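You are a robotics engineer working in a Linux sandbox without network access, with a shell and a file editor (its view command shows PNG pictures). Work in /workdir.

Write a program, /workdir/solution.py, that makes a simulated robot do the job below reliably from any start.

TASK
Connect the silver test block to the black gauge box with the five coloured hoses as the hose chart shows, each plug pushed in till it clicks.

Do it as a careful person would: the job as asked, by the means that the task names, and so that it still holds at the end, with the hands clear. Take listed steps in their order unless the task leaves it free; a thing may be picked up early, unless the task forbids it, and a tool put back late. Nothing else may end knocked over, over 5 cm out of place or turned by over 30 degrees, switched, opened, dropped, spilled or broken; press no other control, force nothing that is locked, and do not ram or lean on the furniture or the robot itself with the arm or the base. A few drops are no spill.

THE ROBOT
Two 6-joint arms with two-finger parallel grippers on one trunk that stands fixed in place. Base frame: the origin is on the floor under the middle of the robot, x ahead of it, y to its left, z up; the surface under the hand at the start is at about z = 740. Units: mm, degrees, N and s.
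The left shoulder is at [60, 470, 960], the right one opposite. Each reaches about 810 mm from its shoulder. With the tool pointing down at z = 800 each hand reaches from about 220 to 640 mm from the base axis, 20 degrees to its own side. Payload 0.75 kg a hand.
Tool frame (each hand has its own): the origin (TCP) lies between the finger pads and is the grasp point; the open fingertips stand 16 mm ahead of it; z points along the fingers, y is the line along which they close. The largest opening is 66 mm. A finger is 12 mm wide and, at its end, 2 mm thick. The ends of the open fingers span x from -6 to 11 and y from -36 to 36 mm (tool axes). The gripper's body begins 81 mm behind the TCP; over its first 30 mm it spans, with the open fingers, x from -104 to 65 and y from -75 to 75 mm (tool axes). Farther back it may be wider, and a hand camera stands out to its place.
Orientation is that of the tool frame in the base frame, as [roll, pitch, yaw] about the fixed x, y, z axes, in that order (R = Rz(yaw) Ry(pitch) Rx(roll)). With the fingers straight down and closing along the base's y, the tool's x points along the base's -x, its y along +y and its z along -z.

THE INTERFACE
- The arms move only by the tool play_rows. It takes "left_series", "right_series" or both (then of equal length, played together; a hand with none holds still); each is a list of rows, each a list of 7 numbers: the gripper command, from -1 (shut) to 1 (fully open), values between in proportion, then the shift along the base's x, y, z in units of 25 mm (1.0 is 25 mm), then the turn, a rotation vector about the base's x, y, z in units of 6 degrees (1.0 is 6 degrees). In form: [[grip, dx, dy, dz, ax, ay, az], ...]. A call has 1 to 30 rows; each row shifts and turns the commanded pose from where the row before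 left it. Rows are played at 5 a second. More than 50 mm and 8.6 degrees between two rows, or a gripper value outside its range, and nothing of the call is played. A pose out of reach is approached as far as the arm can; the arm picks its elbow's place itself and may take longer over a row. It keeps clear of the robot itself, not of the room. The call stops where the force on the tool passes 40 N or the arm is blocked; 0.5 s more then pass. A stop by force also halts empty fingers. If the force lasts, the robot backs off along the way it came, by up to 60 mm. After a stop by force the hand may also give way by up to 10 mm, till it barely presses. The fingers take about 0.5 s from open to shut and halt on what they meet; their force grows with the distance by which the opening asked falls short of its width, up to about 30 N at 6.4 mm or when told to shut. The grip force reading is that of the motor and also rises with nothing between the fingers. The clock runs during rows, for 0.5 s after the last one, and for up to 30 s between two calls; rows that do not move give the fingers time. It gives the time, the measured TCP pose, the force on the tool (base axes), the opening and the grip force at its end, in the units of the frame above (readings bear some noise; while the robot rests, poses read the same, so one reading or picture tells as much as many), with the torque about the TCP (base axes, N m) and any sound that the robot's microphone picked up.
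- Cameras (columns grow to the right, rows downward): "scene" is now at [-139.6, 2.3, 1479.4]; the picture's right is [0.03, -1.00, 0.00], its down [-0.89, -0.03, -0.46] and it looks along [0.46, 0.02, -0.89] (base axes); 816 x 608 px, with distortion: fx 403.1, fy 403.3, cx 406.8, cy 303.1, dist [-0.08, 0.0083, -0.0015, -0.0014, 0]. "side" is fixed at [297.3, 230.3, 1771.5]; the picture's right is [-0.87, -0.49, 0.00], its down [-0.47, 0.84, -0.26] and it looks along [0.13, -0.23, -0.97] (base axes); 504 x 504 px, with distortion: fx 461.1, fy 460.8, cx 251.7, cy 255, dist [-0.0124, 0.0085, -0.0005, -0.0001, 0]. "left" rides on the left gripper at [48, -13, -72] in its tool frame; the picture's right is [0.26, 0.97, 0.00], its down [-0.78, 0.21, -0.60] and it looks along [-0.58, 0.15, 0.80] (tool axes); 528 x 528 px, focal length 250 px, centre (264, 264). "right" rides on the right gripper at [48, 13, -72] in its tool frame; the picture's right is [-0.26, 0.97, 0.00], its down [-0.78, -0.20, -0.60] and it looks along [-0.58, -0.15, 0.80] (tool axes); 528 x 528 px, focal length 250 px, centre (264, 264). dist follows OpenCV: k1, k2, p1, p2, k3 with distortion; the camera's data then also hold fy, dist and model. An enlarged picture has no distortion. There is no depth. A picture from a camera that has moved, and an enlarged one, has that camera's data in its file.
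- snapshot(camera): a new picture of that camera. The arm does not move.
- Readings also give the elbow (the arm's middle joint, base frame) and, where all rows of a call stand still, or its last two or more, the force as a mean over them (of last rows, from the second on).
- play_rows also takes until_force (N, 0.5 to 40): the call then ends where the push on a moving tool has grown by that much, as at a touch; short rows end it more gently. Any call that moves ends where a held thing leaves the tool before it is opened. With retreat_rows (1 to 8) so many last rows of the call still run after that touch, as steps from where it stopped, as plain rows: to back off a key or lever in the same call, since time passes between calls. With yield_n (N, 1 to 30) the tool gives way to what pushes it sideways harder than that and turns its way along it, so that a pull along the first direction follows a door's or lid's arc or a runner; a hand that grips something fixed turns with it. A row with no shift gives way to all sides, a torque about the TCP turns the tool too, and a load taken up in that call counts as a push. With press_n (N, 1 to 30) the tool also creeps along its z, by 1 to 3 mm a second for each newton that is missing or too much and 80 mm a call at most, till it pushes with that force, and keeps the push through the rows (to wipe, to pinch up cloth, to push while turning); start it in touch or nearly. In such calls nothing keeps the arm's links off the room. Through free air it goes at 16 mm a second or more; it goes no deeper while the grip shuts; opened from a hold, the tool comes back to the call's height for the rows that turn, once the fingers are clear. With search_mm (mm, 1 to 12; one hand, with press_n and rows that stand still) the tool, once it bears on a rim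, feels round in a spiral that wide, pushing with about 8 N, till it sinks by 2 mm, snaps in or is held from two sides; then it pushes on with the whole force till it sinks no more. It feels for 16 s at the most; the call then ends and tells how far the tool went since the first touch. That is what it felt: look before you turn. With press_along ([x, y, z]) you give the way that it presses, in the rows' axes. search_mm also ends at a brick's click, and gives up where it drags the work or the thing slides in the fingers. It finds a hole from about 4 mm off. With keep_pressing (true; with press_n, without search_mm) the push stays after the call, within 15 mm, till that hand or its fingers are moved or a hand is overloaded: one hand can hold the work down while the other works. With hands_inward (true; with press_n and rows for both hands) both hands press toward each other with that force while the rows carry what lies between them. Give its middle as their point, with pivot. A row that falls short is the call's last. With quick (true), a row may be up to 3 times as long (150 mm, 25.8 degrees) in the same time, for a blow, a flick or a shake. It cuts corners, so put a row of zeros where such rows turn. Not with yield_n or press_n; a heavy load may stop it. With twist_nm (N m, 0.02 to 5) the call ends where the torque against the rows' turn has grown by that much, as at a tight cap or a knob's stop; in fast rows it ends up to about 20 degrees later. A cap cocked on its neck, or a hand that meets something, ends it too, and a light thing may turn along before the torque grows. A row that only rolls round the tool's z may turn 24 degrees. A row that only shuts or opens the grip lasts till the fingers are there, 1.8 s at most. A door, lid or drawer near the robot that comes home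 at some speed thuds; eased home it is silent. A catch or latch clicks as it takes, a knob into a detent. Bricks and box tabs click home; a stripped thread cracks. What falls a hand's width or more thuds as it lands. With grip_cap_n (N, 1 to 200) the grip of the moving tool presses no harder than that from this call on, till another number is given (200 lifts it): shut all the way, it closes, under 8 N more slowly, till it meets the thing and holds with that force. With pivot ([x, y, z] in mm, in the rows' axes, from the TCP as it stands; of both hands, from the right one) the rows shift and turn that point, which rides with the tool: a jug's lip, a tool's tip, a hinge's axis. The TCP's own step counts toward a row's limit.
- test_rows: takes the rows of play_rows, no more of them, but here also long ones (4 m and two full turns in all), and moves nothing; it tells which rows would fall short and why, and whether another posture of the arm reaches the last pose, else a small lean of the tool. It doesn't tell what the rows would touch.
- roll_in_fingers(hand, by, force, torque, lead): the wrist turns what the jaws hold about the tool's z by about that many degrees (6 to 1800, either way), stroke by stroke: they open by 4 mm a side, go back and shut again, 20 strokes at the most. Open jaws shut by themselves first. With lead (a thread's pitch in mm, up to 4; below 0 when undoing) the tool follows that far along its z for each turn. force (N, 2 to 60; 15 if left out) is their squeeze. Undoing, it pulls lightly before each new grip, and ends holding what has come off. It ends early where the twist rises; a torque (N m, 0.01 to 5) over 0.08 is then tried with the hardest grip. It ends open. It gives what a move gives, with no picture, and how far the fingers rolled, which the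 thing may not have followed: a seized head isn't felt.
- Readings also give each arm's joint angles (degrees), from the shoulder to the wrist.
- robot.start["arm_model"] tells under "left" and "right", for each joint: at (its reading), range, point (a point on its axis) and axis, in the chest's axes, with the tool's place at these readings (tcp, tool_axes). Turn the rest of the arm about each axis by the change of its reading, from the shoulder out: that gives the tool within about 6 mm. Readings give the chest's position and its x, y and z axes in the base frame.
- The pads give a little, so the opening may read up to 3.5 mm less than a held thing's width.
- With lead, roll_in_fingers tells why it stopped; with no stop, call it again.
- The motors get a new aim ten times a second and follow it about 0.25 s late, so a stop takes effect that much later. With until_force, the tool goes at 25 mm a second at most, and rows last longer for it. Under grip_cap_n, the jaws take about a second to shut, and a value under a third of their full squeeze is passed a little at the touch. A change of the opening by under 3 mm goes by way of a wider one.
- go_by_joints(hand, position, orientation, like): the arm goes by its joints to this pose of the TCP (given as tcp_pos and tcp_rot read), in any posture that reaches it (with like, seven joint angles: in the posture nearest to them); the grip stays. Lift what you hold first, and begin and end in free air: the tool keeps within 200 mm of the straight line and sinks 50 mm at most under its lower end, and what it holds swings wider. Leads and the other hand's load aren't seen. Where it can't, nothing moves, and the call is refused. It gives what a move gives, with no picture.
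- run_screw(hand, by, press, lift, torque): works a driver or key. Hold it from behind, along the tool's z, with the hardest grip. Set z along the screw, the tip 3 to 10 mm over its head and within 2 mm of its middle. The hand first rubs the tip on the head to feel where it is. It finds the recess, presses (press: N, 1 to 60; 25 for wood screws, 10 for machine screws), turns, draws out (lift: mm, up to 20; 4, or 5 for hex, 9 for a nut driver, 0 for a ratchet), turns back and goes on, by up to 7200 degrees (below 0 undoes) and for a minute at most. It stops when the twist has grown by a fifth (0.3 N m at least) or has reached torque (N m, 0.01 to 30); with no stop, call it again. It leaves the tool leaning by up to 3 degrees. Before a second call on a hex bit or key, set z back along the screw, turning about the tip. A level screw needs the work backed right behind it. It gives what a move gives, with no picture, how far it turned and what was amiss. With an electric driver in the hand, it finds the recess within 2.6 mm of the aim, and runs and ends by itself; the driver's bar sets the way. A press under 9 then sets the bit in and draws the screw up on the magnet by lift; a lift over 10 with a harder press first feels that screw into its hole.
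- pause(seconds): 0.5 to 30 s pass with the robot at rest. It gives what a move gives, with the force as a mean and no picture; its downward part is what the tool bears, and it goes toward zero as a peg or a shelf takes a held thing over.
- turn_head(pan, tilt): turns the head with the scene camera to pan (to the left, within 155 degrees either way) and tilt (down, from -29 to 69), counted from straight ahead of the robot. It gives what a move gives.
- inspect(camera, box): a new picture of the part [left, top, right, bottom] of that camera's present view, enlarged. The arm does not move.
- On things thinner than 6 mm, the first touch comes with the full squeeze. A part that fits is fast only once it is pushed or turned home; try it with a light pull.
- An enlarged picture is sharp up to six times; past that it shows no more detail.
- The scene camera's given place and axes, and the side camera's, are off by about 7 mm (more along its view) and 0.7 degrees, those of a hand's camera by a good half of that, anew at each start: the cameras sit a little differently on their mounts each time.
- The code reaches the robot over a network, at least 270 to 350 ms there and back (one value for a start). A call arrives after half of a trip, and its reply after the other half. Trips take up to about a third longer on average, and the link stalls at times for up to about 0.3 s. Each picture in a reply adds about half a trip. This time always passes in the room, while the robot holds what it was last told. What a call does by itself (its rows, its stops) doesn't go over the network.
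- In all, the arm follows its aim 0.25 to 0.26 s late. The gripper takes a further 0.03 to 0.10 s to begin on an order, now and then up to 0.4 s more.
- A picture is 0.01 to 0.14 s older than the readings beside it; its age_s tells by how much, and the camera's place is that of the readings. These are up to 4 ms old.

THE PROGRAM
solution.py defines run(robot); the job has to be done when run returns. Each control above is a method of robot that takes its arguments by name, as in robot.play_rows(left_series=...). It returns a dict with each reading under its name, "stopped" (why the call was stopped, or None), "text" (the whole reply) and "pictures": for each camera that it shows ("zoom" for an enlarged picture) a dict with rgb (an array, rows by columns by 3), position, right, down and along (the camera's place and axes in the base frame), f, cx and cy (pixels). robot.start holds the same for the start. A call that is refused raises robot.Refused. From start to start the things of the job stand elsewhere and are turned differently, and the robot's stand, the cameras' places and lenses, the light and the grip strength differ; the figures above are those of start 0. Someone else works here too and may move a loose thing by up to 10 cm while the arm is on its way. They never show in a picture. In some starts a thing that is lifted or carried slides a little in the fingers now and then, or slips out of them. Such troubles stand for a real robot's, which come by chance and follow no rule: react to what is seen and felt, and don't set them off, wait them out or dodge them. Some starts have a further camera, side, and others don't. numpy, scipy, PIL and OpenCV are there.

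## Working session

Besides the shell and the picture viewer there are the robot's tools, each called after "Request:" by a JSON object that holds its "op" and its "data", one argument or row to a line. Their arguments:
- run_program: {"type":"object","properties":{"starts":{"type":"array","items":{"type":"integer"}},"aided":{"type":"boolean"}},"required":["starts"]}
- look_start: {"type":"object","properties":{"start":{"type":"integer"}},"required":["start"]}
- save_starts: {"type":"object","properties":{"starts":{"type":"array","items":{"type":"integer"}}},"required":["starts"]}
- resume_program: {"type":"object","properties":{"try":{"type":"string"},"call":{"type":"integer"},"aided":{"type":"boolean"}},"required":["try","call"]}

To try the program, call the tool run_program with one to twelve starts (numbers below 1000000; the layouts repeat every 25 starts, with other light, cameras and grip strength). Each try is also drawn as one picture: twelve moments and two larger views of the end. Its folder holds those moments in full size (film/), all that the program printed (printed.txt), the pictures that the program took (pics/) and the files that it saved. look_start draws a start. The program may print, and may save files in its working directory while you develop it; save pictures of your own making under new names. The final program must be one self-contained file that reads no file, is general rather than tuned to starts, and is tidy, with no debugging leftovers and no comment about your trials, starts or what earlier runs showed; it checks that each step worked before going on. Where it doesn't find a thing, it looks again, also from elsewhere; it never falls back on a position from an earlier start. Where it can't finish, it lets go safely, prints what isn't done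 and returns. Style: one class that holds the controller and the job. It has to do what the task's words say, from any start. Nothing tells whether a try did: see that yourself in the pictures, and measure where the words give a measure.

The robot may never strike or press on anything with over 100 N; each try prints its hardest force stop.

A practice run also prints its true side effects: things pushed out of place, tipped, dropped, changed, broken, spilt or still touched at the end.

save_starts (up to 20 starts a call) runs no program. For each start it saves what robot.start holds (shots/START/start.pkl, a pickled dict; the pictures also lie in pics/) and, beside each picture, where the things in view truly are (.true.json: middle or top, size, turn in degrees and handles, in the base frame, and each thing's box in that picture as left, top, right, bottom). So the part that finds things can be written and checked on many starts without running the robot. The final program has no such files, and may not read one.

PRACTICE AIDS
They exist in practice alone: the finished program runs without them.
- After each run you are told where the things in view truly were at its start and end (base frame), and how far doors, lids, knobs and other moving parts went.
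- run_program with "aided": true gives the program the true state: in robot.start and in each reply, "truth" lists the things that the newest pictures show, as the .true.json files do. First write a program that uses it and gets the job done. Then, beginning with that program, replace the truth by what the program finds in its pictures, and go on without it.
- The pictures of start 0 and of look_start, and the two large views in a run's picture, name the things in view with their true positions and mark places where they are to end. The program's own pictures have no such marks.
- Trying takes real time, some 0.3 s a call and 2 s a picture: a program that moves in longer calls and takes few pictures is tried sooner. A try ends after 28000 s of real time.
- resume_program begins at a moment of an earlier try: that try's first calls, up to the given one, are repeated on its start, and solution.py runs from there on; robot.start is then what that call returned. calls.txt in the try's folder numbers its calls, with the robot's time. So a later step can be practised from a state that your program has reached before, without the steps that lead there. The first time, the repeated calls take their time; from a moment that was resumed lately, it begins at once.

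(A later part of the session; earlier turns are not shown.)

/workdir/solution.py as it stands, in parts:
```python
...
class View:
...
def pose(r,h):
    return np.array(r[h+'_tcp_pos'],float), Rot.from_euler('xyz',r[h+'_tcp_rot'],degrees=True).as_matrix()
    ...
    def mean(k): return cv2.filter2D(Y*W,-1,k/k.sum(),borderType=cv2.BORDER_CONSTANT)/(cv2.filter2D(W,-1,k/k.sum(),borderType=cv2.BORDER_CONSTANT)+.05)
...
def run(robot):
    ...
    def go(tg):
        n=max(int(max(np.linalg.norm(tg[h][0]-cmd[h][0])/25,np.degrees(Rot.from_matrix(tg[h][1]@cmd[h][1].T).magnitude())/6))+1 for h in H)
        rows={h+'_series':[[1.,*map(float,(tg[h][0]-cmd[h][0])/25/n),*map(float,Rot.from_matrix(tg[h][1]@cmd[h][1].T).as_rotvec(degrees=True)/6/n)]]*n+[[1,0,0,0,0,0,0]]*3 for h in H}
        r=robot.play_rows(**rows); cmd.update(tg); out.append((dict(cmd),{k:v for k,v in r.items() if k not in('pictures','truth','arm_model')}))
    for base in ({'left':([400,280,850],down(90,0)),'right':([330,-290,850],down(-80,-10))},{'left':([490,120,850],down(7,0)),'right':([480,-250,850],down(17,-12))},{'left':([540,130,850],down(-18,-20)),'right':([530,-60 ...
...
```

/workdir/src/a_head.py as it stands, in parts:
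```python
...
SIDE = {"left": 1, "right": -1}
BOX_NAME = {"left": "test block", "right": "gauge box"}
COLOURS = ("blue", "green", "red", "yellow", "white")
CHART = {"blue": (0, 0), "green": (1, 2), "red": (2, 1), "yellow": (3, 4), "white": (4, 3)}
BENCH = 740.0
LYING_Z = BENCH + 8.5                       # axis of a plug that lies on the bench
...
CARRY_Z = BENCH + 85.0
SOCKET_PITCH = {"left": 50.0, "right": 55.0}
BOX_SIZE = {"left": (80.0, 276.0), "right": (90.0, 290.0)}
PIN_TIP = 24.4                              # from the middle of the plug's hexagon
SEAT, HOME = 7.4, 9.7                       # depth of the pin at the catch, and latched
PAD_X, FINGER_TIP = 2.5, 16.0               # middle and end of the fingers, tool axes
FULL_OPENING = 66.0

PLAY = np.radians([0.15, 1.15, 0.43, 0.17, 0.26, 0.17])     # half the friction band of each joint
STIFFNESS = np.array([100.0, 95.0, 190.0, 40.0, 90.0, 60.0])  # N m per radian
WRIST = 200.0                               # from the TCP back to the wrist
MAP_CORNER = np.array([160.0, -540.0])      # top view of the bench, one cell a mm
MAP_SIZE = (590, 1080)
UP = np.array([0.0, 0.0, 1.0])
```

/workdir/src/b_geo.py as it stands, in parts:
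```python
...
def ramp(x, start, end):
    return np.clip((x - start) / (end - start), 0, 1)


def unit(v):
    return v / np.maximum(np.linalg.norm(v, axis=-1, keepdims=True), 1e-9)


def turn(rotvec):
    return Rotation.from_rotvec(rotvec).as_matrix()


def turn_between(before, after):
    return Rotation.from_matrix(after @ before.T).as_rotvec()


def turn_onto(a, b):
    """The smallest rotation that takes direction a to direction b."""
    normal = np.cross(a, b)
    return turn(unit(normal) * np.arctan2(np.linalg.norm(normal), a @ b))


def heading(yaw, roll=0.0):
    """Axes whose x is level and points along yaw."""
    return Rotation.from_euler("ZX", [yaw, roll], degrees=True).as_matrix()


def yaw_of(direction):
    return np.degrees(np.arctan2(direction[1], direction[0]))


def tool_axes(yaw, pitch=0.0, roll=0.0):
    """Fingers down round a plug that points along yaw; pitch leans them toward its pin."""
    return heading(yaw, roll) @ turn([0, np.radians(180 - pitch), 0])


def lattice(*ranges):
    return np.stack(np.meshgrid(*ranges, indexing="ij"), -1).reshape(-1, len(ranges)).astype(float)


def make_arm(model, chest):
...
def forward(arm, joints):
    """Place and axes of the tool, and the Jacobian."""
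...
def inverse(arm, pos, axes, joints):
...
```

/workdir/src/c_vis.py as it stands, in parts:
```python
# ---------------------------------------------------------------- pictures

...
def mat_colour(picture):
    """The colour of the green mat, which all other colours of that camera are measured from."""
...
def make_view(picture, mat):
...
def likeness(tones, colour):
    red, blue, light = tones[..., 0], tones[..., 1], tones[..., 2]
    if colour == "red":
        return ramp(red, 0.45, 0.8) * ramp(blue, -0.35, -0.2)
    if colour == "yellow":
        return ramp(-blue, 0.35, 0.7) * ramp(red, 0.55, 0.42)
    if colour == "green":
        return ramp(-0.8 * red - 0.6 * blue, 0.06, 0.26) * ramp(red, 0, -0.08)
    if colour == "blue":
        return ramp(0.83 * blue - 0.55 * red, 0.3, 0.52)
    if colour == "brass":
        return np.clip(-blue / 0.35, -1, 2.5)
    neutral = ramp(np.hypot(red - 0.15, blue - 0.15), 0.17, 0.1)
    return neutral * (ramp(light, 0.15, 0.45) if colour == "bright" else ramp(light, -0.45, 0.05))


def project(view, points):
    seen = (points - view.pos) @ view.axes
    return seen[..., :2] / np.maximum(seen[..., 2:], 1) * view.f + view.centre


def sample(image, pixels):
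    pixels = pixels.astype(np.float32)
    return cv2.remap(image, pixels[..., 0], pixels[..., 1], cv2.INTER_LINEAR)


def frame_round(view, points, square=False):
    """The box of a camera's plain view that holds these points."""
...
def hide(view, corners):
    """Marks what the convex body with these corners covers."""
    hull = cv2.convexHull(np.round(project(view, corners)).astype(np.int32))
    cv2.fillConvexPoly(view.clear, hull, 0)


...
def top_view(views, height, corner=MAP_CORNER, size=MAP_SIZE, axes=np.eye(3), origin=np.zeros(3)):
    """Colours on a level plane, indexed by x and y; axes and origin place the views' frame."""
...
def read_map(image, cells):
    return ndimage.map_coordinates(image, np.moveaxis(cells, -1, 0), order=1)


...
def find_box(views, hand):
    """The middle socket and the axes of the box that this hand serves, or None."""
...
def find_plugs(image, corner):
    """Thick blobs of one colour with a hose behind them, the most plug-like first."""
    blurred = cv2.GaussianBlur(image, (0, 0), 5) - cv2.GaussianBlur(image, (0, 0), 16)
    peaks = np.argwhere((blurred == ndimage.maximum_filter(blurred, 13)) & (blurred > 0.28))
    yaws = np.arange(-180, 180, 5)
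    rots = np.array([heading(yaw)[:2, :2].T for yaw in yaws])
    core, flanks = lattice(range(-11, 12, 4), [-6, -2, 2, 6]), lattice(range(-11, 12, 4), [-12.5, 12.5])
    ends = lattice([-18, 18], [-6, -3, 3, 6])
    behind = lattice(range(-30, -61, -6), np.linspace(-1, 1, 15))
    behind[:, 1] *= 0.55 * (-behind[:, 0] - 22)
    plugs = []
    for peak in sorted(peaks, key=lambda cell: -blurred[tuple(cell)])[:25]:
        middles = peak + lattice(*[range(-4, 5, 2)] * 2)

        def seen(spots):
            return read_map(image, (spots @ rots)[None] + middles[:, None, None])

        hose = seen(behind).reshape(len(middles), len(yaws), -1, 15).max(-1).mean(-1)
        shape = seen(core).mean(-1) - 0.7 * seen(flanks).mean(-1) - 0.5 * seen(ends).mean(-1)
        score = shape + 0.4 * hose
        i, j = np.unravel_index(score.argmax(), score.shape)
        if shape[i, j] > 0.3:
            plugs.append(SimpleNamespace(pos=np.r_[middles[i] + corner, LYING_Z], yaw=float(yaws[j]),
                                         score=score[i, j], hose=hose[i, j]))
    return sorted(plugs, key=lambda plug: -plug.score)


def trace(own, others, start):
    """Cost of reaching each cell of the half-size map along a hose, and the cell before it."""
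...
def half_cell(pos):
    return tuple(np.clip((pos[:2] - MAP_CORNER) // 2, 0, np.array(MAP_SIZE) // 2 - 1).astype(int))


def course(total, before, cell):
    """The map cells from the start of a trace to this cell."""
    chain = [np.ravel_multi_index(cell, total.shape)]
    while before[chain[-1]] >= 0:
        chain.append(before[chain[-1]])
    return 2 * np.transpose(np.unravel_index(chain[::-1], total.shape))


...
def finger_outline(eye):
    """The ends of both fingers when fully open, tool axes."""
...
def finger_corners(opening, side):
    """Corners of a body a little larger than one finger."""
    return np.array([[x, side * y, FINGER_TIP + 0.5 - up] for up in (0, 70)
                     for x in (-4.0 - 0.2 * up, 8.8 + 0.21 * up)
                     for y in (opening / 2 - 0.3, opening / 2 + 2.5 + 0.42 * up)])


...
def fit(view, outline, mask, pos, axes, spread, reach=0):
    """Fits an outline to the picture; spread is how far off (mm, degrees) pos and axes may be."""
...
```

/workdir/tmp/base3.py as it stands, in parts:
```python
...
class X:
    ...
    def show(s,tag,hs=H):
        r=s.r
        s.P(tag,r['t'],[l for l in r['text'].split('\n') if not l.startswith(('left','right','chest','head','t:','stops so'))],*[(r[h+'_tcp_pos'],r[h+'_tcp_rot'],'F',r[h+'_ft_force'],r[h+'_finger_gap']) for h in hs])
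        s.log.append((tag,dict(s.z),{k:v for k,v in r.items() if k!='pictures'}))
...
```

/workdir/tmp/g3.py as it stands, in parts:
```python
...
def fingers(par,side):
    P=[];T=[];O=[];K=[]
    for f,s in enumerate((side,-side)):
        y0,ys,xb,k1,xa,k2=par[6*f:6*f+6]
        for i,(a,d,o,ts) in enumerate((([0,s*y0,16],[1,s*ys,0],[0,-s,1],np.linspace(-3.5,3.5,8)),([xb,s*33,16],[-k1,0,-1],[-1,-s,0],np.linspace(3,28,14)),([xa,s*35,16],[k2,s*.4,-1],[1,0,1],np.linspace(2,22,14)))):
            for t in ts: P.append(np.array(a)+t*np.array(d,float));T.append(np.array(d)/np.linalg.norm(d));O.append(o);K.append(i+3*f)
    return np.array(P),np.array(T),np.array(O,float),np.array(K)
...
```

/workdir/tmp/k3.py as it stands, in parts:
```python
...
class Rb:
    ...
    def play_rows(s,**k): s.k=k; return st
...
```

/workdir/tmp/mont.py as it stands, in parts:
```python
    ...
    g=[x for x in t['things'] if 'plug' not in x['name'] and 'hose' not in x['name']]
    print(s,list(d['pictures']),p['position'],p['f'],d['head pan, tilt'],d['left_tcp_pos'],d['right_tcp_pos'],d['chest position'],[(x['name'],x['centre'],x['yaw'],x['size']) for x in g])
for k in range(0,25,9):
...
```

View /workdir/tmp/a.png

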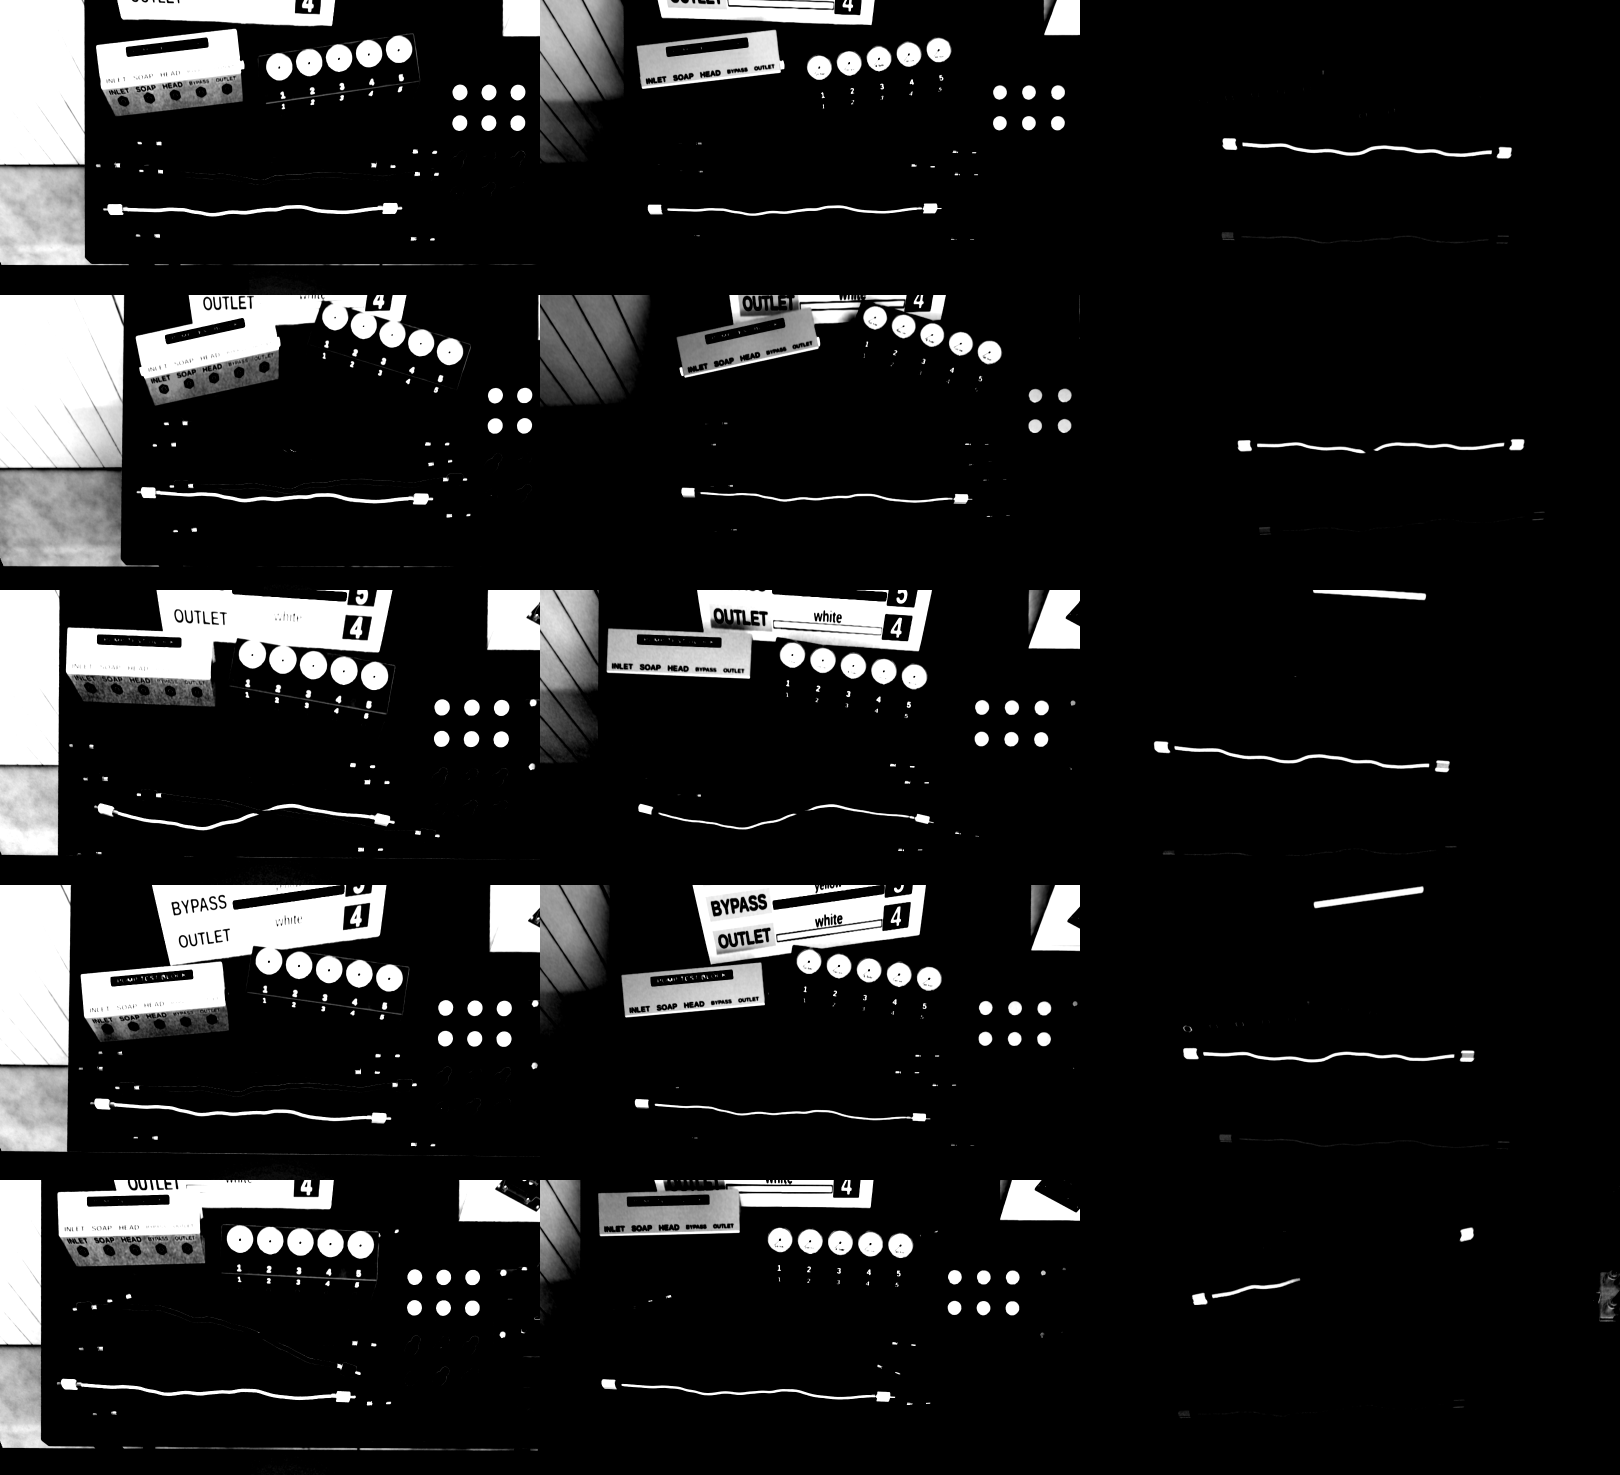

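```bash
cd /workdir; python3 - <<'E'
s=open('src/c_vis.py').read()
s=s.replace("return ramp(-blue, 0.35, 0.7) * ramp(red, 0.55, 0.42)","return ramp(-blue, 0.35, 0.7) * ramp(red, 0.85, 0.65) * ramp(red, -0.2, 0)")
s=s.replace('''    plugs = []
    for peak in''','''    thin = image - cv2.morphologyEx(image, cv2.MORPH_OPEN, cv2.getStructuringElement(cv2.MORPH_ELLIPSE, (15, 15)))
    plugs = []
    for peak in''')
s=s.replace('''        def seen(spots):
            return read_map(image, (spots @ rots)[None] + middles[:, None, None])

        hose = seen(behind)''','''        def seen(spots, where=image):
            return read_map(where, (spots @ rots)[None] + middles[:, None, None])

        hose = seen(behind, thin)''')
s=s.replace("(blurred > 0.28))","(blurred > 0.3))")
open('src/c_vis.py','w').write(s)
E
cat > src/d_job.py <<'E'
# ---------------------------------------------------------------- the job

class HoseJob:
    """Moves the arms, looks, and connects one hose after the other."""

    def __init__(self, robot):
        self.robot = robot
        start = robot.start
        chest = np.array(start["chest position"])
        self.arms = {hand: make_arm(start["arm_model"][hand], chest) for hand in HANDS}
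        self.pose, self.joints, self.clicks = {}, {}, 0
        self.read(start)
        self.aim = dict(self.joints)            # where the motors are pulling each joint
        self.opening = dict.fromkeys(HANDS, FULL_OPENING)
        self.mat, self.camera = {}, {}
        for hand in HANDS:
            pos, axes = self.pose[hand]
            camera = self.camera[hand] = make_view(start["pictures"][hand], 0)
            camera.pos, camera.axes = axes.T @ (camera.pos - pos), axes.T @ camera.axes
            camera.listed_pos = camera.pos
        self.skew = {hand: np.eye(3) for hand in HANDS}         # true tool axes within the read ones
        self.offset = {hand: np.zeros(3) for hand in HANDS}     # a hand's places less the survey's
        self.boxes, self.held, self.latched = {}, {}, set()
        self.setbacks = dict.fromkeys(COLOURS, 0)

    # ------------------------------------------------------------ moving

    def read(self, reply):
        self.reply = reply
        self.listen(reply)
        for hand, arm in self.arms.items():
            self.pose[hand] = (np.array(reply[f"{hand}_tcp_pos"]),
                               Rotation.from_euler("xyz", reply[f"{hand}_tcp_rot"], degrees=True).as_matrix())
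            self.joints[hand] = inverse(arm, *self.pose[hand], np.radians(reply[f"{hand}_joint angles"])[arm.used])

    def listen(self, reply):
        self.clicks += any(word in str(reply.get("heard")) for word in ("snap", "click"))

    def row(self, hand, before, after):
        return [float(v) for v in (2 * self.opening[hand] / FULL_OPENING - 1, *(after[0] - before[0]) / 25,
                                   *np.degrees(turn_between(before[1], after[1])) / 6)]

    def play(self, paths, rest=1):
        """Leads each hand's aim through its poses; False if the arms were stopped on the way."""
        paths = {hand: path + path[-1:] * rest for hand, path in paths.items()}
        rows = {hand: [self.row(hand, *pair) for pair in zip(path, path[1:])] for hand, path in paths.items()}
        for first in range(0, max(map(len, rows.values())), 30):
            self.read(self.robot.play_rows(**{f"{hand}_series": rows[hand][first:first + 30] for hand in rows}))
            if self.reply["stopped"]:
                note("STOPPED", self.reply["stopped"])  #dbg
                self.aim.update({hand: self.joints[hand] for hand in paths})
                return False
        return True

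    def aimed(self, hand, aim=None):
        return forward(self.arms[hand], self.aim[hand] if aim is None else aim)[:2]

    def settle_aim(self, hand, aim, ways):
        """After a free move, a joint that has turned trails its aim by its friction band."""
        joints = self.joints[hand]
        self.aim[hand] = joints + np.where(ways != 0, PLAY * ways, np.clip(aim - joints, -PLAY, PLAY))

    def line(self, hand, joints, goal, count):
        """Joint angles along a straight move that starts and ends gently."""
        arm = self.arms[hand]
        pos, axes, _ = forward(arm, joints)
        short = turn_between(axes, goal[1])
        for swing in (short, short - 2 * np.pi * unit(short)):
            path = [joints]
            for part in np.linspace(0, 1, count + 1)[1:]:
                part = (part + part * part * (3 - 2 * part)) / 2
                path.append(inverse(arm, pos + part * (goal[0] - pos), turn(part * swing) @ axes, path[-1]))
            if arm.range[5, 0] < path[-1][5] < arm.range[5, 1] or np.linalg.norm(short) < 2:
                break
        return path[1:]

    def move(self, *stages, step=30.0):
        """Moves the hands through free air; each stage gives a pose for every hand that moves."""
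        tracks = {hand: [self.joints[hand]] for hand in stages[0]}
        for stage in stages:
            count = 1
            for hand, (pos, axes) in stage.items():
                now = self.aimed(hand, tracks[hand][-1])
                swing = np.degrees(np.linalg.norm(turn_between(now[1], axes)))
                count = max(count, np.linalg.norm(pos - now[0]) / step, swing / (5.5 if swing < 110 else 3.0))
            for hand, goal in stage.items():
                tracks[hand] += self.line(hand, tracks[hand][-1], goal, int(np.ceil(count)))
        aims, ways = {}, {}
        for hand, track in tracks.items():
            lead = np.clip(self.aim[hand] - track[0], -PLAY, PLAY)
            aims[hand], ways[hand] = [self.aim[hand]], np.zeros(6)
            for i, (before, after) in enumerate(zip(track, track[1:])):
                turning = abs(after - before) * len(track) > np.radians(0.15)
                ways[hand] = np.where(turning, np.sign(after - before), ways[hand])
                wanted = np.where(ways[hand] != 0, PLAY * ways[hand], lead)
                if i == 0:
                    lead = wanted
                    aims[hand].append(before + lead)
                lead = lead + np.clip(wanted - lead, -0.5 * PLAY, 0.5 * PLAY) if i < len(track) - 2 else wanted
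                aims[hand].append(after + lead)
        paths = {hand: [self.aimed(hand, aim) for aim in aims[hand]] for hand in aims}
        if not self.play(self.thinned(paths)):
            return False
        for hand in aims:
            self.settle_aim(hand, aims[hand][-1], ways[hand])
            note("  move", hand, stages[-1][hand][0], "err", self.pose[hand][0] - stages[-1][hand][0], np.degrees(turn_between(stages[-1][hand][1], self.pose[hand][1])))  #dbg
        return True

    @staticmethod
    def thinned(paths):
        """The same paths, with more poses where a step is too long for one row."""
        result = {hand: path[:1] for hand, path in paths.items()}
        for i in range(1, len(next(iter(paths.values())))):
            steps = {hand: (path[i][0] - path[i - 1][0], turn_between(path[i - 1][1], path[i][1]))
                     for hand, path in paths.items()}
            count = int(max(max(np.linalg.norm(shift) / 48, np.degrees(np.linalg.norm(swing)) / 8.3)
                            for shift, swing in steps.values())) + 1
            for hand, (shift, swing) in steps.items():
                pos, axes = paths[hand][i - 1]
                result[hand] += [(pos + shift * k / count, turn(swing * k / count) @ axes) for k in range(1, count + 1)]
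        return result

    def glide(self, hand, goal, step=3.0):
        """A short, exact shift that goes on the way the hand came; the tool's axes stay."""
        arm, joints = self.arms[hand], self.joints[hand]
        shift = goal - self.pose[hand][0]
        change = inverse(arm, goal, self.pose[hand][1], joints) - joints
        ways = np.sign(change) * (abs(change) > np.radians(0.04))
        slack = (PLAY * ways - self.aim[hand] + joints)[0] * abs(ways[0]) * forward(arm, joints)[2][:3, 0]
        pos, axes = self.aimed(hand)
        count = int(np.linalg.norm(shift) / step) + 1
        path = [(pos, axes)] + [(pos + slack + shift * k / count, axes) for k in range(count + 1)]
        if self.play({hand: path}, rest=2):
            moved = (self.joints[hand] - joints) * ways > np.radians(0.1)
            self.settle_aim(hand, inverse(arm, *path[-1], self.aim[hand]), ways * moved)
        note("  glide", hand, shift, "err", self.pose[hand][0] - goal)  #dbg

    def pull_joints(self, hand, aim, rows=1):
        """Sets the motors' aims outright, as is needed to push with a known force."""
        start, self.aim[hand] = self.aim[hand], aim
        return self.play(self.thinned({hand: [self.aimed(hand, start + (aim - start) * k / rows)
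                                              for k in range(rows + 1)]}))

    def grip(self, hands, opening):
        self.opening.update(dict.fromkeys(hands, opening))
        self.play({hand: [self.pose[hand]] for hand in hands})

    def in_reach(self, hand, goal):
        reply = self.robot.test_rows(**{f"{hand}_series": [self.row(hand, self.pose[hand], goal)]})
        return "every row is in reach" in reply["text"]

    def park(self, hands=HANDS):
        """Takes the hands up and out of the scene camera's view."""
        self.move({hand: (np.r_[self.pose[hand][0][:2], max(self.pose[hand][0][2], BENCH + 150)], self.pose[hand][1])
                   for hand in hands},
                  {hand: (np.array([300, 470 * SIDE[hand], 980]), tool_axes(45 * SIDE[hand])) for hand in hands},
                  step=38)

    # ------------------------------------------------------------ looking

    def picture(self, camera, box=None):
        reply = self.robot.inspect(camera=camera, box=box) if box else self.robot.snapshot(camera=camera)
        self.listen(reply)
        return reply["pictures"]["zoom" if box else camera]

    def look(self, hand, points=None):
        """A view of the hand's camera in tool axes, enlarged to these points, the fingers marked."""
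        camera = self.camera[hand]
        view = make_view(self.picture(hand, None if points is None else frame_round(camera, points, True)),
                         self.mat[hand])
        axes = view.axes @ camera.axes.T
        self.pose[hand] = (view.pos - axes @ camera.listed_pos, axes)
        self.joints[hand] = inverse(self.arms[hand], *self.pose[hand], self.joints[hand])
        view.pos, view.axes = camera.pos, camera.axes
        for side in (1, -1):
            hide(view, finger_corners(self.reply[f"{hand}_finger_gap"], side))
        return view

    def calibrate(self):
        """Finds from the open fingers where each hand camera truly sits."""
        for spot in ([350, 190, 900], [320, 120, 870], [380, 60, 930]):
            hands = [hand for hand in HANDS if hand not in self.mat]
            if not hands:
                return
            self.move({hand: (np.multiply(spot, [1, SIDE[hand], 1]) + [0, 60 * SIDE[hand], 0],
                              tool_axes(-45 * SIDE[hand], 25)) for hand in hands}, step=38)
            for hand in hands:
                picture, camera = self.picture(hand), self.camera[hand]
                mat = mat_colour(picture)
                view = make_view(picture, mat)
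                view.pos, view.axes = camera.listed_pos, camera.axes
                light = np.log(cv2.GaussianBlur(view.rgb.mean(2), (0, 0), 1) + 5)
                on_fingers = project(view, finger_outline(view.pos)[0] * [1, 1.2, 1] - [0, 0, 12])
                dark = np.median(sample(light, on_fingers[None]))
                found = fit(view, finger_outline, ramp(light, dark + 0.55, dark + 0.25), np.zeros(3), np.eye(3),
                            [6, 6, 6, 0.3, 0.3, 0.3], reach=9)
                note("mount", hand, found.pos, found.quality, mat); shot(view, found)  #dbg
                if found.quality > 0.4:
                    camera.pos, self.mat[hand] = camera.listed_pos - found.pos, mat
                camera.mat = mat
        self.mat = {**{hand: self.camera[hand].mat for hand in HANDS}, **self.mat}

    def survey(self):
        """Finds the boxes with the scene camera, and returns the top view of the bench."""
        if "scene" not in self.camera:
            self.read(self.robot.turn_head(pan=0, tilt=52))
            self.camera["scene"] = make_view(self.picture("scene"), 0)
        pictures = [self.picture("scene", frame_round(self.camera["scene"], lattice([190, 700], ys, [BENCH, BENCH + 70])))
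                    for ys in ([480, -20], [20, -500])]
        self.mat.setdefault("scene", mat_colour(pictures[1]))
        views = [make_view(picture, self.mat["scene"]) for picture in pictures]
        for hand in HANDS:
            self.boxes[hand] = find_box(views, hand) or self.boxes.get(hand)
        return top_view(views, LYING_Z)

    def socket(self, hand, colour):
        box = self.boxes[hand]
        port = CHART[colour][HANDS.index(hand)]
        return box.pos + box.axes[:, 1] * SOCKET_PITCH[hand] * (2 - port) + self.offset[hand]

    def open_ends(self, colour):
        return [hand for hand in HANDS if (colour, hand) not in self.latched]

    def find_hoses(self, tones):
        """For each hose still to connect: its loose plugs by hand, and how much lies on top of it."""
        cells = lattice(*map(range, MAP_SIZE)) + MAP_CORNER
        free = cells[:, 0] < 720
        for hand, box in self.boxes.items():
            depth, width = ((cells - box.pos[:2]) @ box.axes[:2, :2]).T
            free &= (depth < -3) | (abs(width) > BOX_SIZE[hand][1] / 2 + 5)
        maps = {colour: likeness(tones, colour) * free.reshape(MAP_SIZE) for colour in COLOURS}
        hoses = {}
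        for colour in COLOURS:
            ends = self.open_ends(colour)
            if not ends:
                continue
            plugs = [plug for plug in find_plugs(maps[colour], MAP_CORNER) if plug.score > 1.02
                     and all(np.linalg.norm((plug.pos - self.socket(hand, colour))[:2]) > 50
                             for hand in HANDS if hand not in ends)]
            plugs = sorted(plugs[:len(ends)], key=lambda plug: -plug.pos[1])
            if len(plugs) < len(ends) and plugs:
                ends = ["left" if plugs[0].pos[1] > 0 else "right"]
            covered = 0
            if len(plugs) == 2:
                others = np.max([maps[other] for other in COLOURS if other != colour], 0)
                loose = np.max([maps[other] * (len(self.open_ends(other)) == 2) for other in COLOURS
                                if other != colour], 0)
                route = tuple(course(*trace(maps[colour], others, plugs[0].pos), half_cell(plugs[1].pos))[15:-15].T)
                covered = 2 * np.sum((loose[route] > 0.5) & (maps[colour][route] < 0.4))
            hoses[colour] = SimpleNamespace(plugs=dict(zip(ends, plugs)), covered=covered)
            note("hose", colour, covered, [(h, p.pos[:2], p.yaw, round(p.score, 2)) for h, p in hoses[colour].plugs.items()])  #dbg
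        return hoses

    # ------------------------------------------------------------ picking up

    def posture(self, hand, colour):
        """Pitch and roll of the tool at a socket: as upright as the arm's reach allows."""
        box, shoulder = self.boxes[hand], self.arms[hand].points[1]

        def cost(lean):
            wrist = self.socket(hand, colour) - 15 * box.axes[:, 0] - (WRIST + 10) * tool_axes(yaw_of(box.axes[:, 0]), *lean)[:, 2]
            return (lean[0] / 14) ** 2 + (lean[1] / 22) ** 2 + (max(0, np.linalg.norm(wrist - shoulder) - 535) / 10) ** 2

        return min(lattice(range(-20, 1, 2), range(-42, 43, 2)), key=cost)

    def touches_box(self, hand, pos, axes, opening):
        corners = np.vstack([np.linspace(*finger_corners(opening, side).reshape(2, 4, 3), 6).reshape(-1, 3)
                             for side in (1, -1)]) @ axes.T + pos - self.offset[hand]
        for name, box in self.boxes.items():
            depth, width, height = ((corners - box.pos) @ box.axes).T
            if np.any((depth > -5) & (depth < BOX_SIZE[name][0] + 5) & (abs(width) < BOX_SIZE[name][1] / 2 + 5)
                      & (height < 35)):
                return True
        return False

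    def grasp_pose(self, hand, pos, yaw, pitch, depth):
        """The most upright pose with the fingertips depth below a plug's axis that is clear and in reach."""
        for lean in (0, 8, 14, 20, 26, 32, -10, -20, -30):
            axes = tool_axes(yaw, pitch, lean * np.sign(np.sin(np.radians(yaw))))
            goal = pos - axes @ [PAD_X, 0, FINGER_TIP - depth], axes
            if not self.touches_box(hand, *goal, GRASP_OPENING) and self.in_reach(hand, goal):
                return goal
        return None

    def fit_plug(self, view, colour, pos, axes, spread, reach):
        """The better fit of the plug's hexagon with a corner up or with a flat up."""
        mask = likeness(view.tones, colour)
        return max((fit(view, plug_outline, mask, pos, axes @ heading(0, roll), spread, reach) for roll in (0, 30)),
                   key=lambda found: found.quality)

    def spot_plug(self, hand, colour, guess):
        """Place and yaw of the plug that lies near guess, from a hand above it."""
        for reach in (55, 140):
            pos, axes = self.pose[hand]
            view = self.look(hand, (guess + lattice([-reach, reach], [-reach, reach], [0]) - pos) @ axes)
            pos, axes = self.pose[hand]
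            corner = np.round(guess[:2]) - 200
            image = likeness(top_view([view], LYING_Z, corner, (400, 400), axes, pos), colour)
            plugs = [plug for plug in find_plugs(image, corner)
                     if plug.score > 0.85 and np.linalg.norm(plug.pos - guess) < reach]
            note("spot", hand, [(p.pos[:2] - guess[:2], p.yaw, round(p.score, 2), round(p.hose, 2)) for p in plugs])  #dbg
            if plugs:
                plug = max(plugs, key=lambda plug: plug.score - np.linalg.norm(plug.pos - guess) / 300)
                return self.measure_plug(hand, colour, plug.pos, plug.yaw, view) or (plug.pos, plug.yaw)
        return None

    def measure_plug(self, hand, colour, guess, yaw, view=None):
        if view is None:
            pos, axes = self.pose[hand]
            view = self.look(hand, (guess + lattice([-24, 24], [-24, 24], [0]) - pos) @ axes)
        pos, axes = self.pose[hand]
        found = self.fit_plug(view, colour, axes.T @ (guess - pos), axes.T @ heading(yaw), [6, 6, 6, 8, 5, 8], 7)
        note("lying", hand, pos + axes @ found.pos, pos + axes @ found.pos - guess, "yaw", yaw_of(axes @ found.axes[:, 0]), "q", found.quality); shot(view, found)  #dbg
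        if found.quality < 0.25:
            return None
        return pos + axes @ found.pos, yaw_of(axes @ found.axes[:, 0])

    def check_hold(self, hand, colour, view=None):
        """Measures where the plug sits in the fingers; forgets it if it is gone."""
        last = self.held.pop(hand)
        if not 12 < self.reply[f"{hand}_finger_gap"] < 18:
            note("EMPTY", hand, self.reply[f"{hand}_finger_gap"])  #dbg
            return False
        view = view or self.look(hand, last.pos + lattice([-22, 22], [-12, 12], [-8, 8]))
        self.held[hand] = self.fit_plug(view, colour, last.pos, tool_axes(0, self.pitch_in_hand(last)).T,
                                        [5, 2.5, 5, 10, 8, 2], 6)
        note("held", hand, self.held[hand].pos, "pitch", self.pitch_in_hand(self.held[hand]), "yaw", np.degrees(self.held[hand].axes[1, 0]), "q", self.held[hand].quality, "gap", self.reply[f"{hand}_finger_gap"]); shot(view, self.held[hand])  #dbg
        return True

    @staticmethod
    def pitch_in_hand(plug):
        return -np.degrees(np.arcsin(plug.axes[2, 0]))

    def pick(self, colour, plugs):
        """Takes up the plugs, one with each hand."""
        pitch = {hand: self.posture(hand, colour)[0] for hand in plugs}
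        places = {hand: (plug.pos + self.offset[hand], plug.yaw) for hand, plug in plugs.items()}
        self.opening.update(dict.fromkeys(plugs, GRASP_OPENING))
        above = {}
        for hand, (pos, yaw) in places.items():
            above[hand] = np.array([max(pos[0], 260), pos[1], LYING_Z + 65]), tool_axes(yaw, pitch[hand])
        self.move({hand: (pos + 70 * UP, axes) for hand, (pos, axes) in above.items()}, above)
        places = {hand: self.spot_plug(hand, colour, pos) for hand, (pos, _) in places.items()}
        for hand, place in places.items():
            if place and not any(self.offset[hand]):
                self.offset[hand] = place[0] - plugs[hand].pos
        for height in (20, 0):
            goals = {hand: place and self.grasp_pose(hand, *place, pitch[hand], GRASP_DEPTH)
                     for hand, place in places.items()}
            goals = {hand: (goal[0] - height * goal[1][:, 2], goal[1]) for hand, goal in goals.items() if goal}
            if not goals:
                return
            self.move(goals, step=12 if height else 6)
            if height:
                places = {hand: self.measure_plug(hand, colour, *places[hand]) or places[hand] for hand in goals}
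        note("down", [(h, self.reply[h + "_ft_force"]) for h in goals])  #dbg
        self.grip(goals, 0)
        self.move({hand: (self.pose[hand][0] + 55 * UP - 20 * heading(places[hand][1])[:, 0], self.pose[hand][1])
                   for hand in goals}, step=15)
        for hand in goals:
            self.held[hand] = SimpleNamespace(pos=np.array([PAD_X, 0, FINGER_TIP - GRASP_DEPTH]),
                                              axes=tool_axes(0, pitch[hand]).T)
            self.check_hold(hand, colour)

    # ------------------------------------------------------------ plugging in

    def facing(self, hand, socket, true_axes, gap, aside=0.0):
        """The pose, as read, that holds the pin gap before the socket and aside of the line of sight."""
        plug, inward = self.held[hand], self.boxes[hand].axes[:, 0]
        true_axes = turn_onto(true_axes @ plug.axes[:, 0], inward) @ true_axes
        tip = plug.pos + PIN_TIP * plug.axes[:, 0] + [0, aside, 0]
        return socket - gap * inward - true_axes @ tip, true_axes @ self.skew[hand].T

    def sight_line(self, hand, gap):
        """How far aside of the pin a socket has to be for the camera to see it between the fingers."""
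        eye, half = self.camera[hand].pos, self.reply[f"{hand}_finger_gap"] / 2
        distance = eye[0] - PAD_X + PIN_TIP + gap
        return eye[1] + np.mean([(side * np.sign(eye[1]) * half - eye[1]) * distance / (eye[0] - x)
                                 for side, x in ((1, 17), (-1, -8))])

    def carry(self, colour):
        goals = {}
        for hand in self.held:
            axes = tool_axes(yaw_of(self.boxes[hand].axes[:, 0]), *self.posture(hand, colour))
            pos, axes = self.facing(hand, self.socket(hand, colour), axes, 60, self.sight_line(hand, 32))
            goals[hand] = np.r_[pos[:2], CARRY_Z], axes
        self.move(goals, step=22)

    def find_socket(self, hand, colour, guess, reach):
        """Measures plug and socket in one picture, and from the socket the tool's true axes."""
        pos, axes = self.pose[hand]
        box, plug = self.boxes[hand], self.held[hand]
        near = (guess - pos) @ axes @ self.skew[hand]
        view = self.look(hand, np.vstack([plug.pos + lattice([-16, 18], [-9, 9], [-9, 9]),
                                          near + (11 + reach / 2) * lattice([0], [-1, 1], [-1, 1])]))
        if not self.check_hold(hand, colour, view):
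            return None
        plug = self.held[hand]
        hide(view, lattice([-15, 15], [-9, 9], [-9, 9]) @ plug.axes.T + plug.pos)
        hide(view, lattice([10, PIN_TIP + 1], [-4, 4], [-4, 4]) @ plug.axes.T + plug.pos)
        pos, axes = self.pose[hand]
        true_axes = axes @ self.skew[hand]
        found = fit(view, socket_outline, likeness(view.tones, "brass"), (guess - pos) @ true_axes,
                    true_axes.T @ box.axes, [8, 8, 8, 4, 4, 4], reach)
        note("socket", hand, "q", found.quality, "shown", found.shown, "sd", found.sd[:3], np.degrees(found.sd[3:]), "rel", plug.axes.T @ (found.pos - plug.pos)); shot(view, found)  #dbg
        if found.quality < 0.3 or found.shown < 0.25:
            return None
        true_axes = box.axes @ found.axes.T
        self.skew[hand] = axes.T @ true_axes
        note("   at", pos + true_axes @ found.pos, pos + true_axes @ found.pos - guess, "skew", np.degrees(turn_between(np.eye(3), self.skew[hand])))  #dbg
        return pos + true_axes @ found.pos

    def true_axes(self, hand):
        return self.pose[hand][1] @ self.skew[hand]

    def line_up(self, hand, colour):
        """Brings the pin just before its socket; returns where the tool is when the pin is at the mouth."""
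        socket = self.socket(hand, colour)
        found = None
        for aside in (0, 10, -10):
            self.move(*({hand: self.facing(hand, socket, self.true_axes(hand), gap, self.sight_line(hand, 32) + aside)}
                        for gap in (48, 32)), step=10)
            found = self.find_socket(hand, colour, socket, 16)
            if found is not None or hand not in self.held:
                break
        if found is None:
            return None
        self.offset[hand] = self.offset[hand] + found - socket
        self.move({hand: self.facing(hand, found, self.true_axes(hand), 19, self.sight_line(hand, 19))}, step=4)
        socket = self.find_socket(hand, colour, found, 4)
        if socket is None:
            return None
        self.move({hand: self.facing(hand, socket, self.true_axes(hand), 12)}, step=4)
        plug, inward = self.held[hand], self.boxes[hand].axes[:, 0]
        for gap in (6, 2):
            mouth = socket - self.true_axes(hand) @ (plug.pos + PIN_TIP * plug.axes[:, 0])
            self.glide(hand, mouth - gap * inward, step=2)
        note("lined", self.boxes[hand].axes.T @ self.true_axes(hand) @ plug.axes[:, 0] * 57.3, "q", np.degrees(self.joints[hand]))  #dbg
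        return socket - self.true_axes(hand) @ (plug.pos + PIN_TIP * plug.axes[:, 0])

    def load(self, hand, force):
        """How far each motor's aim has to lead its joint to push the plug home with this force."""
        jacobian = forward(self.arms[hand], self.joints[hand])[2]
        return jacobian[:3].T @ self.boxes[hand].axes[:, 0] * force / 1000 / STIFFNESS

    def astray(self, hand, mouth):
        """Depth of the pin, and how far the hand is to the left of and above the socket's axis."""
        return (self.pose[hand][0] - mouth) @ self.boxes[hand].axes

    def slide_in(self, hand, mouth):
        """Slides the pin in as far as the catch with a few newtons; False if it meets the rim."""
        inward, clicks = self.boxes[hand].axes[:, 0], self.clicks
        force, short = 0.0, 0.0
        for _ in range(14):
            depth, joints = self.astray(hand, mouth)[0], self.joints[hand]
            goal = mouth + (depth + 2 - 0.7 * short) * inward
            change = inverse(self.arms[hand], goal, self.pose[hand][1], joints) - joints
            force += 0.6 * short
            if not self.pull_joints(hand, self.aim[hand] + change + self.load(hand, 0.6 * short)):
                break
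            short = np.clip(2 + depth - self.astray(hand, mouth)[0], 0, 2)
            note("  slide F %.1f" % force, self.astray(hand, mouth), "lead", np.degrees(self.aim[hand] - self.joints[hand]), self.reply[hand + "_ft_force"], self.reply.get("heard") or "")  #dbg
            if self.clicks > clicks or force > 5.5 or self.astray(hand, mouth)[0] > SEAT - 1.5 * (short > 1.2):
                break
        return self.astray(hand, mouth)[0] > SEAT - 3

    def press_home(self, hand, mouth):
        """Raises the push step by step till the catch clicks."""
        clicks, joints = self.clicks, self.joints[hand]
        start = self.astray(hand, mouth)[0]
        trim = np.zeros(6)
        for force in (8, 11, 14, 17, 20, 23):
            off_axis = self.boxes[hand].axes @ (self.astray(hand, mouth) * [0, 1, 1])
            trim += inverse(self.arms[hand], self.pose[hand][0] - off_axis, self.pose[hand][1],
                            self.joints[hand]) - self.joints[hand]
            moving = self.pull_joints(hand, joints + trim + self.load(hand, force) * [1, 1, 0.85, 1, 1, 1])
            note("  press F %.1f" % force, self.astray(hand, mouth), "lead", np.degrees(self.aim[hand] - self.joints[hand]), "dq", np.degrees(self.joints[hand] - joints), self.reply[hand + "_ft_force"], self.reply.get("heard") or "")  #dbg
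            if self.clicks > clicks or not moving or self.astray(hand, mouth)[0] > start + 7:
                break
        self.pull_joints(hand, self.joints[hand])

    def plug_in(self, hand, colour):
        """Latches the held plug in its socket and lets go of it; False if that did not work."""
        for _ in range(4):
            mouth = self.line_up(hand, colour)
            if mouth is None:
                return False
            clicks = self.clicks
            seated = self.slide_in(hand, mouth)
            for again in range(3 * seated):
                if self.clicks > clicks:
                    break
                if again:
                    self.grip([hand], 24)
                    self.grip([hand], 0)
                    mouth = self.pose[hand][0] - SEAT * self.boxes[hand].axes[:, 0]
                self.press_home(hand, mouth)
            note("RESULT", colour, hand, "lean", self.posture(hand, colour), "seated", seated, "click", self.clicks > clicks)  #dbg
            if self.clicks > clicks:
                self.latched.add((colour, hand))
                self.let_go(hand)
                return True
            self.move({hand: (mouth - 25 * self.boxes[hand].axes[:, 0], self.pose[hand][1])}, step=6)
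        return False

    def let_go(self, hand):
        self.pull_joints(hand, self.joints[hand])
        self.grip([hand], GRASP_OPENING)
        self.held.pop(hand, None)
        pos, axes = self.pose[hand]
        self.move({hand: (pos - 50 * axes[:, 2] - 8 * self.boxes[hand].axes[:, 0], axes)}, step=15)

    def lay_down(self, hand):
        """Puts the held plug back on the open bench."""
        spot = np.array([self.boxes[hand].pos[0] - 130, 150 * SIDE[hand], LYING_Z + 12])
        axes = tool_axes(40 * SIDE[hand], self.pitch_in_hand(self.held[hand]))
        self.move({hand: (spot + 70 * UP, axes)}, {hand: (spot, axes)}, step=18)
        self.let_go(hand)

    # ------------------------------------------------------------ the whole job

    def next_hose(self, hoses):
        """The hose that is easiest to take: on top of the others, complete, and near the boxes."""
        def difficulty(colour):
            hose = hoses[colour]
            missing = len(self.open_ends(colour)) - len(hose.plugs)
            nearness = np.mean([plug.pos[0] for plug in hose.plugs.values()])
            return 400 * self.setbacks[colour] + 600 * missing + 300 * (hose.covered > 3) - nearness

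        return min((colour for colour in hoses if hoses[colour].plugs), key=difficulty, default=None)

    def connect(self, colour, plugs):
        note("==== connect", colour)  #dbg
        self.pick(colour, plugs)
        if self.held:
            self.carry(colour)
        for hand in list(self.held):
            if not self.plug_in(hand, colour) and hand in self.held:
                self.lay_down(hand)

    def run(self):
        self.calibrate()
        for _ in range(ROUNDS):
            self.park()
            if len(self.latched) == 2 * len(COLOURS):
                break
            tones = self.survey()
            if not all(self.boxes.values()):
                break
            hoses = self.find_hoses(tones)
            colour = self.next_hose(hoses)
            if colour is None:
                break
            self.connect(colour, hoses[colour].plugs)
            self.setbacks[colour] += bool(self.open_ends(colour))
        else:
            self.park()
        missing = [f"{colour} hose at the {BOX_NAME[hand]}" for colour in COLOURS for hand in self.open_ends(colour)]
        print("Not connected: " + ", ".join(missing) if missing else "All five hoses are connected.")


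def run(robot):
    HoseJob(robot).run()
E
cat >> src/a_head.py <<'E'
E
python3 - <<'E'
s=open('/workdir/src/a_head.py').read()
s=s.replace("FULL_OPENING = 66.0\n","FULL_OPENING, GRASP_OPENING = 66.0, 28.0\nGRASP_DEPTH = 5.0                           # fingertips below the axis of a held plug\nROUNDS = 14\n")
open('/workdir/src/a_head.py','w').write(s)
E
cat > src/dev.py <<'E'


# ======== dev only
import pickle, traceback, os
np.set_printoptions(precision=2, suppress=True, linewidth=220)
_dbg = open('dbg.txt', 'w'); _job = []; _log = []; _shots = [0]
def note(*a):
    t = _job[0].reply['t'] if _job and hasattr(_job[0], 'reply') else 0
    print('%5.1f' % t, *[('%.2f' % x if isinstance(x, (float, np.floating)) else x) for x in a], file=_dbg, flush=True)
def shot(view, found):
    im = np.clip(255 * (view.rgb / 255) ** 0.7, 0, 255).astype('uint8')
    edge = cv2.morphologyEx(view.clear, cv2.MORPH_GRADIENT, np.ones((2, 2))) > 0
    im[edge] = (0, 160, 255)
    for u, w in zip(project(view, found.points @ found.axes.T + found.pos), found.support):
        cv2.circle(im, tuple(np.round(u * 8).astype(int).tolist()), 10, (255, 0, 255) if w > 0.25 else (255, 255, 0), -1, cv2.LINE_AA, 3)
    _shots[0] += 1
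    cv2.imwrite('o%03d.jpg' % _shots[0], im[:, :, ::-1], [1, 85]); print('      -> o%03d' % _shots[0], file=_dbg)
class _Robot:
    def __init__(s, r): s._r = r; s.start = r.start; s.Refused = r.Refused; s.n = 0
    def __getattr__(s, name):
        def call(**kw):
            r = getattr(s._r, name)(**kw); s.n += 1
            rec = {k: v for k, v in r.items() if k not in ('pictures', 'text')}
            rec['pics'] = {k: {a: b for a, b in p.items() if a != 'rgb'} for k, p in (r.get('pictures') or {}).items()}
            _log.append((name, kw, rec))
            if r.get('heard'): note('HEARD', r['heard'], 'call', s.n)
            if name == 'test_rows' and 'every row is in reach' not in r['text']: note('test_rows:', r['text'][:200].replace('\n', ' '))
            return r
        return call
def run(robot):
    job = HoseJob.__new__(HoseJob); _job.append(job)
    try:
        job.__init__(_Robot(robot)); job.run()
    except Exception:
        print(traceback.format_exc()[-900:]); note(traceback.format_exc())
    finally:
        pickle.dump((robot.start['arm_model'], _log), open('log.pkl', 'wb'))
E
cat > build.sh <<'E'
#!/bin/bash
# usage: build.sh [final | "python overrides"]
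cd /workdir
if [ "$1" = final ]; then cat src/a_head.py src/b_geo.py src/c_vis.py src/d_job.py | grep -v '#dbg' > solution.py
else cat src/a_head.py src/b_geo.py src/c_vis.py src/d_job.py src/dev.py > solution.py; echo -e "$1" >> solution.py; fi
python3 -m py_compile solution.py && wc -l solution.py
E
chmod +x build.sh; ./build.sh "ROUNDS=1"
```

```text
1037 solution.py
```

Request:
{"op": "run_program", "data": {
  "starts": [0],
  "aided": true
}}

```text
start 0: the program ran to its end; ended at 159 s after 96 calls; force stops 2, the hardest at 51 N; side effects: none; picture: runs/019_start0/film.png
truly, at the start (base frame, mm): blue test hose middle [419.0, 43.0, 743.0]; blue test plug middle [413.0, 317.0, 749.0], turned 9.0 degrees; blue test plug middle [413.0, -231.0, 749.0], turned 169.0 degrees; green test hose middle [271.0, -36.0, 743.0]; green test plug middle [274.0, 238.0, 749.0], turned 170.0 degrees; green test plug middle [268.0, -310.0, 749.0], turned 0.0 degrees; red test hose middle [396.0, -43.0, 743.0]; red test plug middle [402.0, 232.0, 749.0], turned 162.0 degrees; red test plug middle [397.0, -317.0, 749.0], turned 173.0 degrees; yellow test hose middle [449.0, -39.0, 743.0]; yellow test plug middle [458.0, 235.0, 749.0], turned -1.0 degrees; yellow test plug middle [441.0, -313.0, 749.0], turned 1.0 degrees; white test hose middle [328.0, 29.0, 743.0]; white test plug middle [327.0, 304.0, 749.0], turned 171.0 degrees; white test plug middle [329.0, -244.0, 749.0], turned 1.0 degrees; black gauge box middle [551.0, -132.0, 776.0], turned -82.0 degrees
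truly, at the end (base frame, mm): blue test hose middle [411.0, 43.0, 743.0]; blue test plug middle [413.0, 317.0, 749.0], turned 179.0 degrees; blue test plug middle [413.0, -231.0, 749.0], turned 4.0 degrees; green test hose middle [270.0, -36.0, 743.0]; green test plug middle [274.0, 238.0, 749.0], turned 1.0 degrees; green test plug middle [268.0, -310.0, 749.0], turned 176.0 degrees; red test hose middle [344.0, -49.0, 743.0]; red test plug middle [400.0, 211.0, 749.0], turned -21.0 degrees; red test plug middle [395.0, -308.0, 749.0], turned -154.0 degrees; yellow test hose middle [321.0, 43.0, 748.0]; yellow test plug middle [475.0, 224.0, 748.0], turned -55.0 degrees; yellow test plug middle [389.0, -153.0, 749.0], turned -111.0 degrees; white test hose middle [316.0, 30.0, 744.0]; white test plug middle [322.0, 303.0, 747.0], turned 0.0 degrees; white test plug middle [324.0, -244.0, 747.0], turned -173.0 degrees; blue check valve middle [360.0, -491.0, 755.0], turned 130.0 degrees
Not connected: blue hose at the test block, blue hose at the gauge box, green hose at the test block, green hose at the gauge box, red hose at the test block, red hose at the gauge box, yellow hose at the test block, yellow hose at the gauge box, white hose at the test block, white hose at the gauge box
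```

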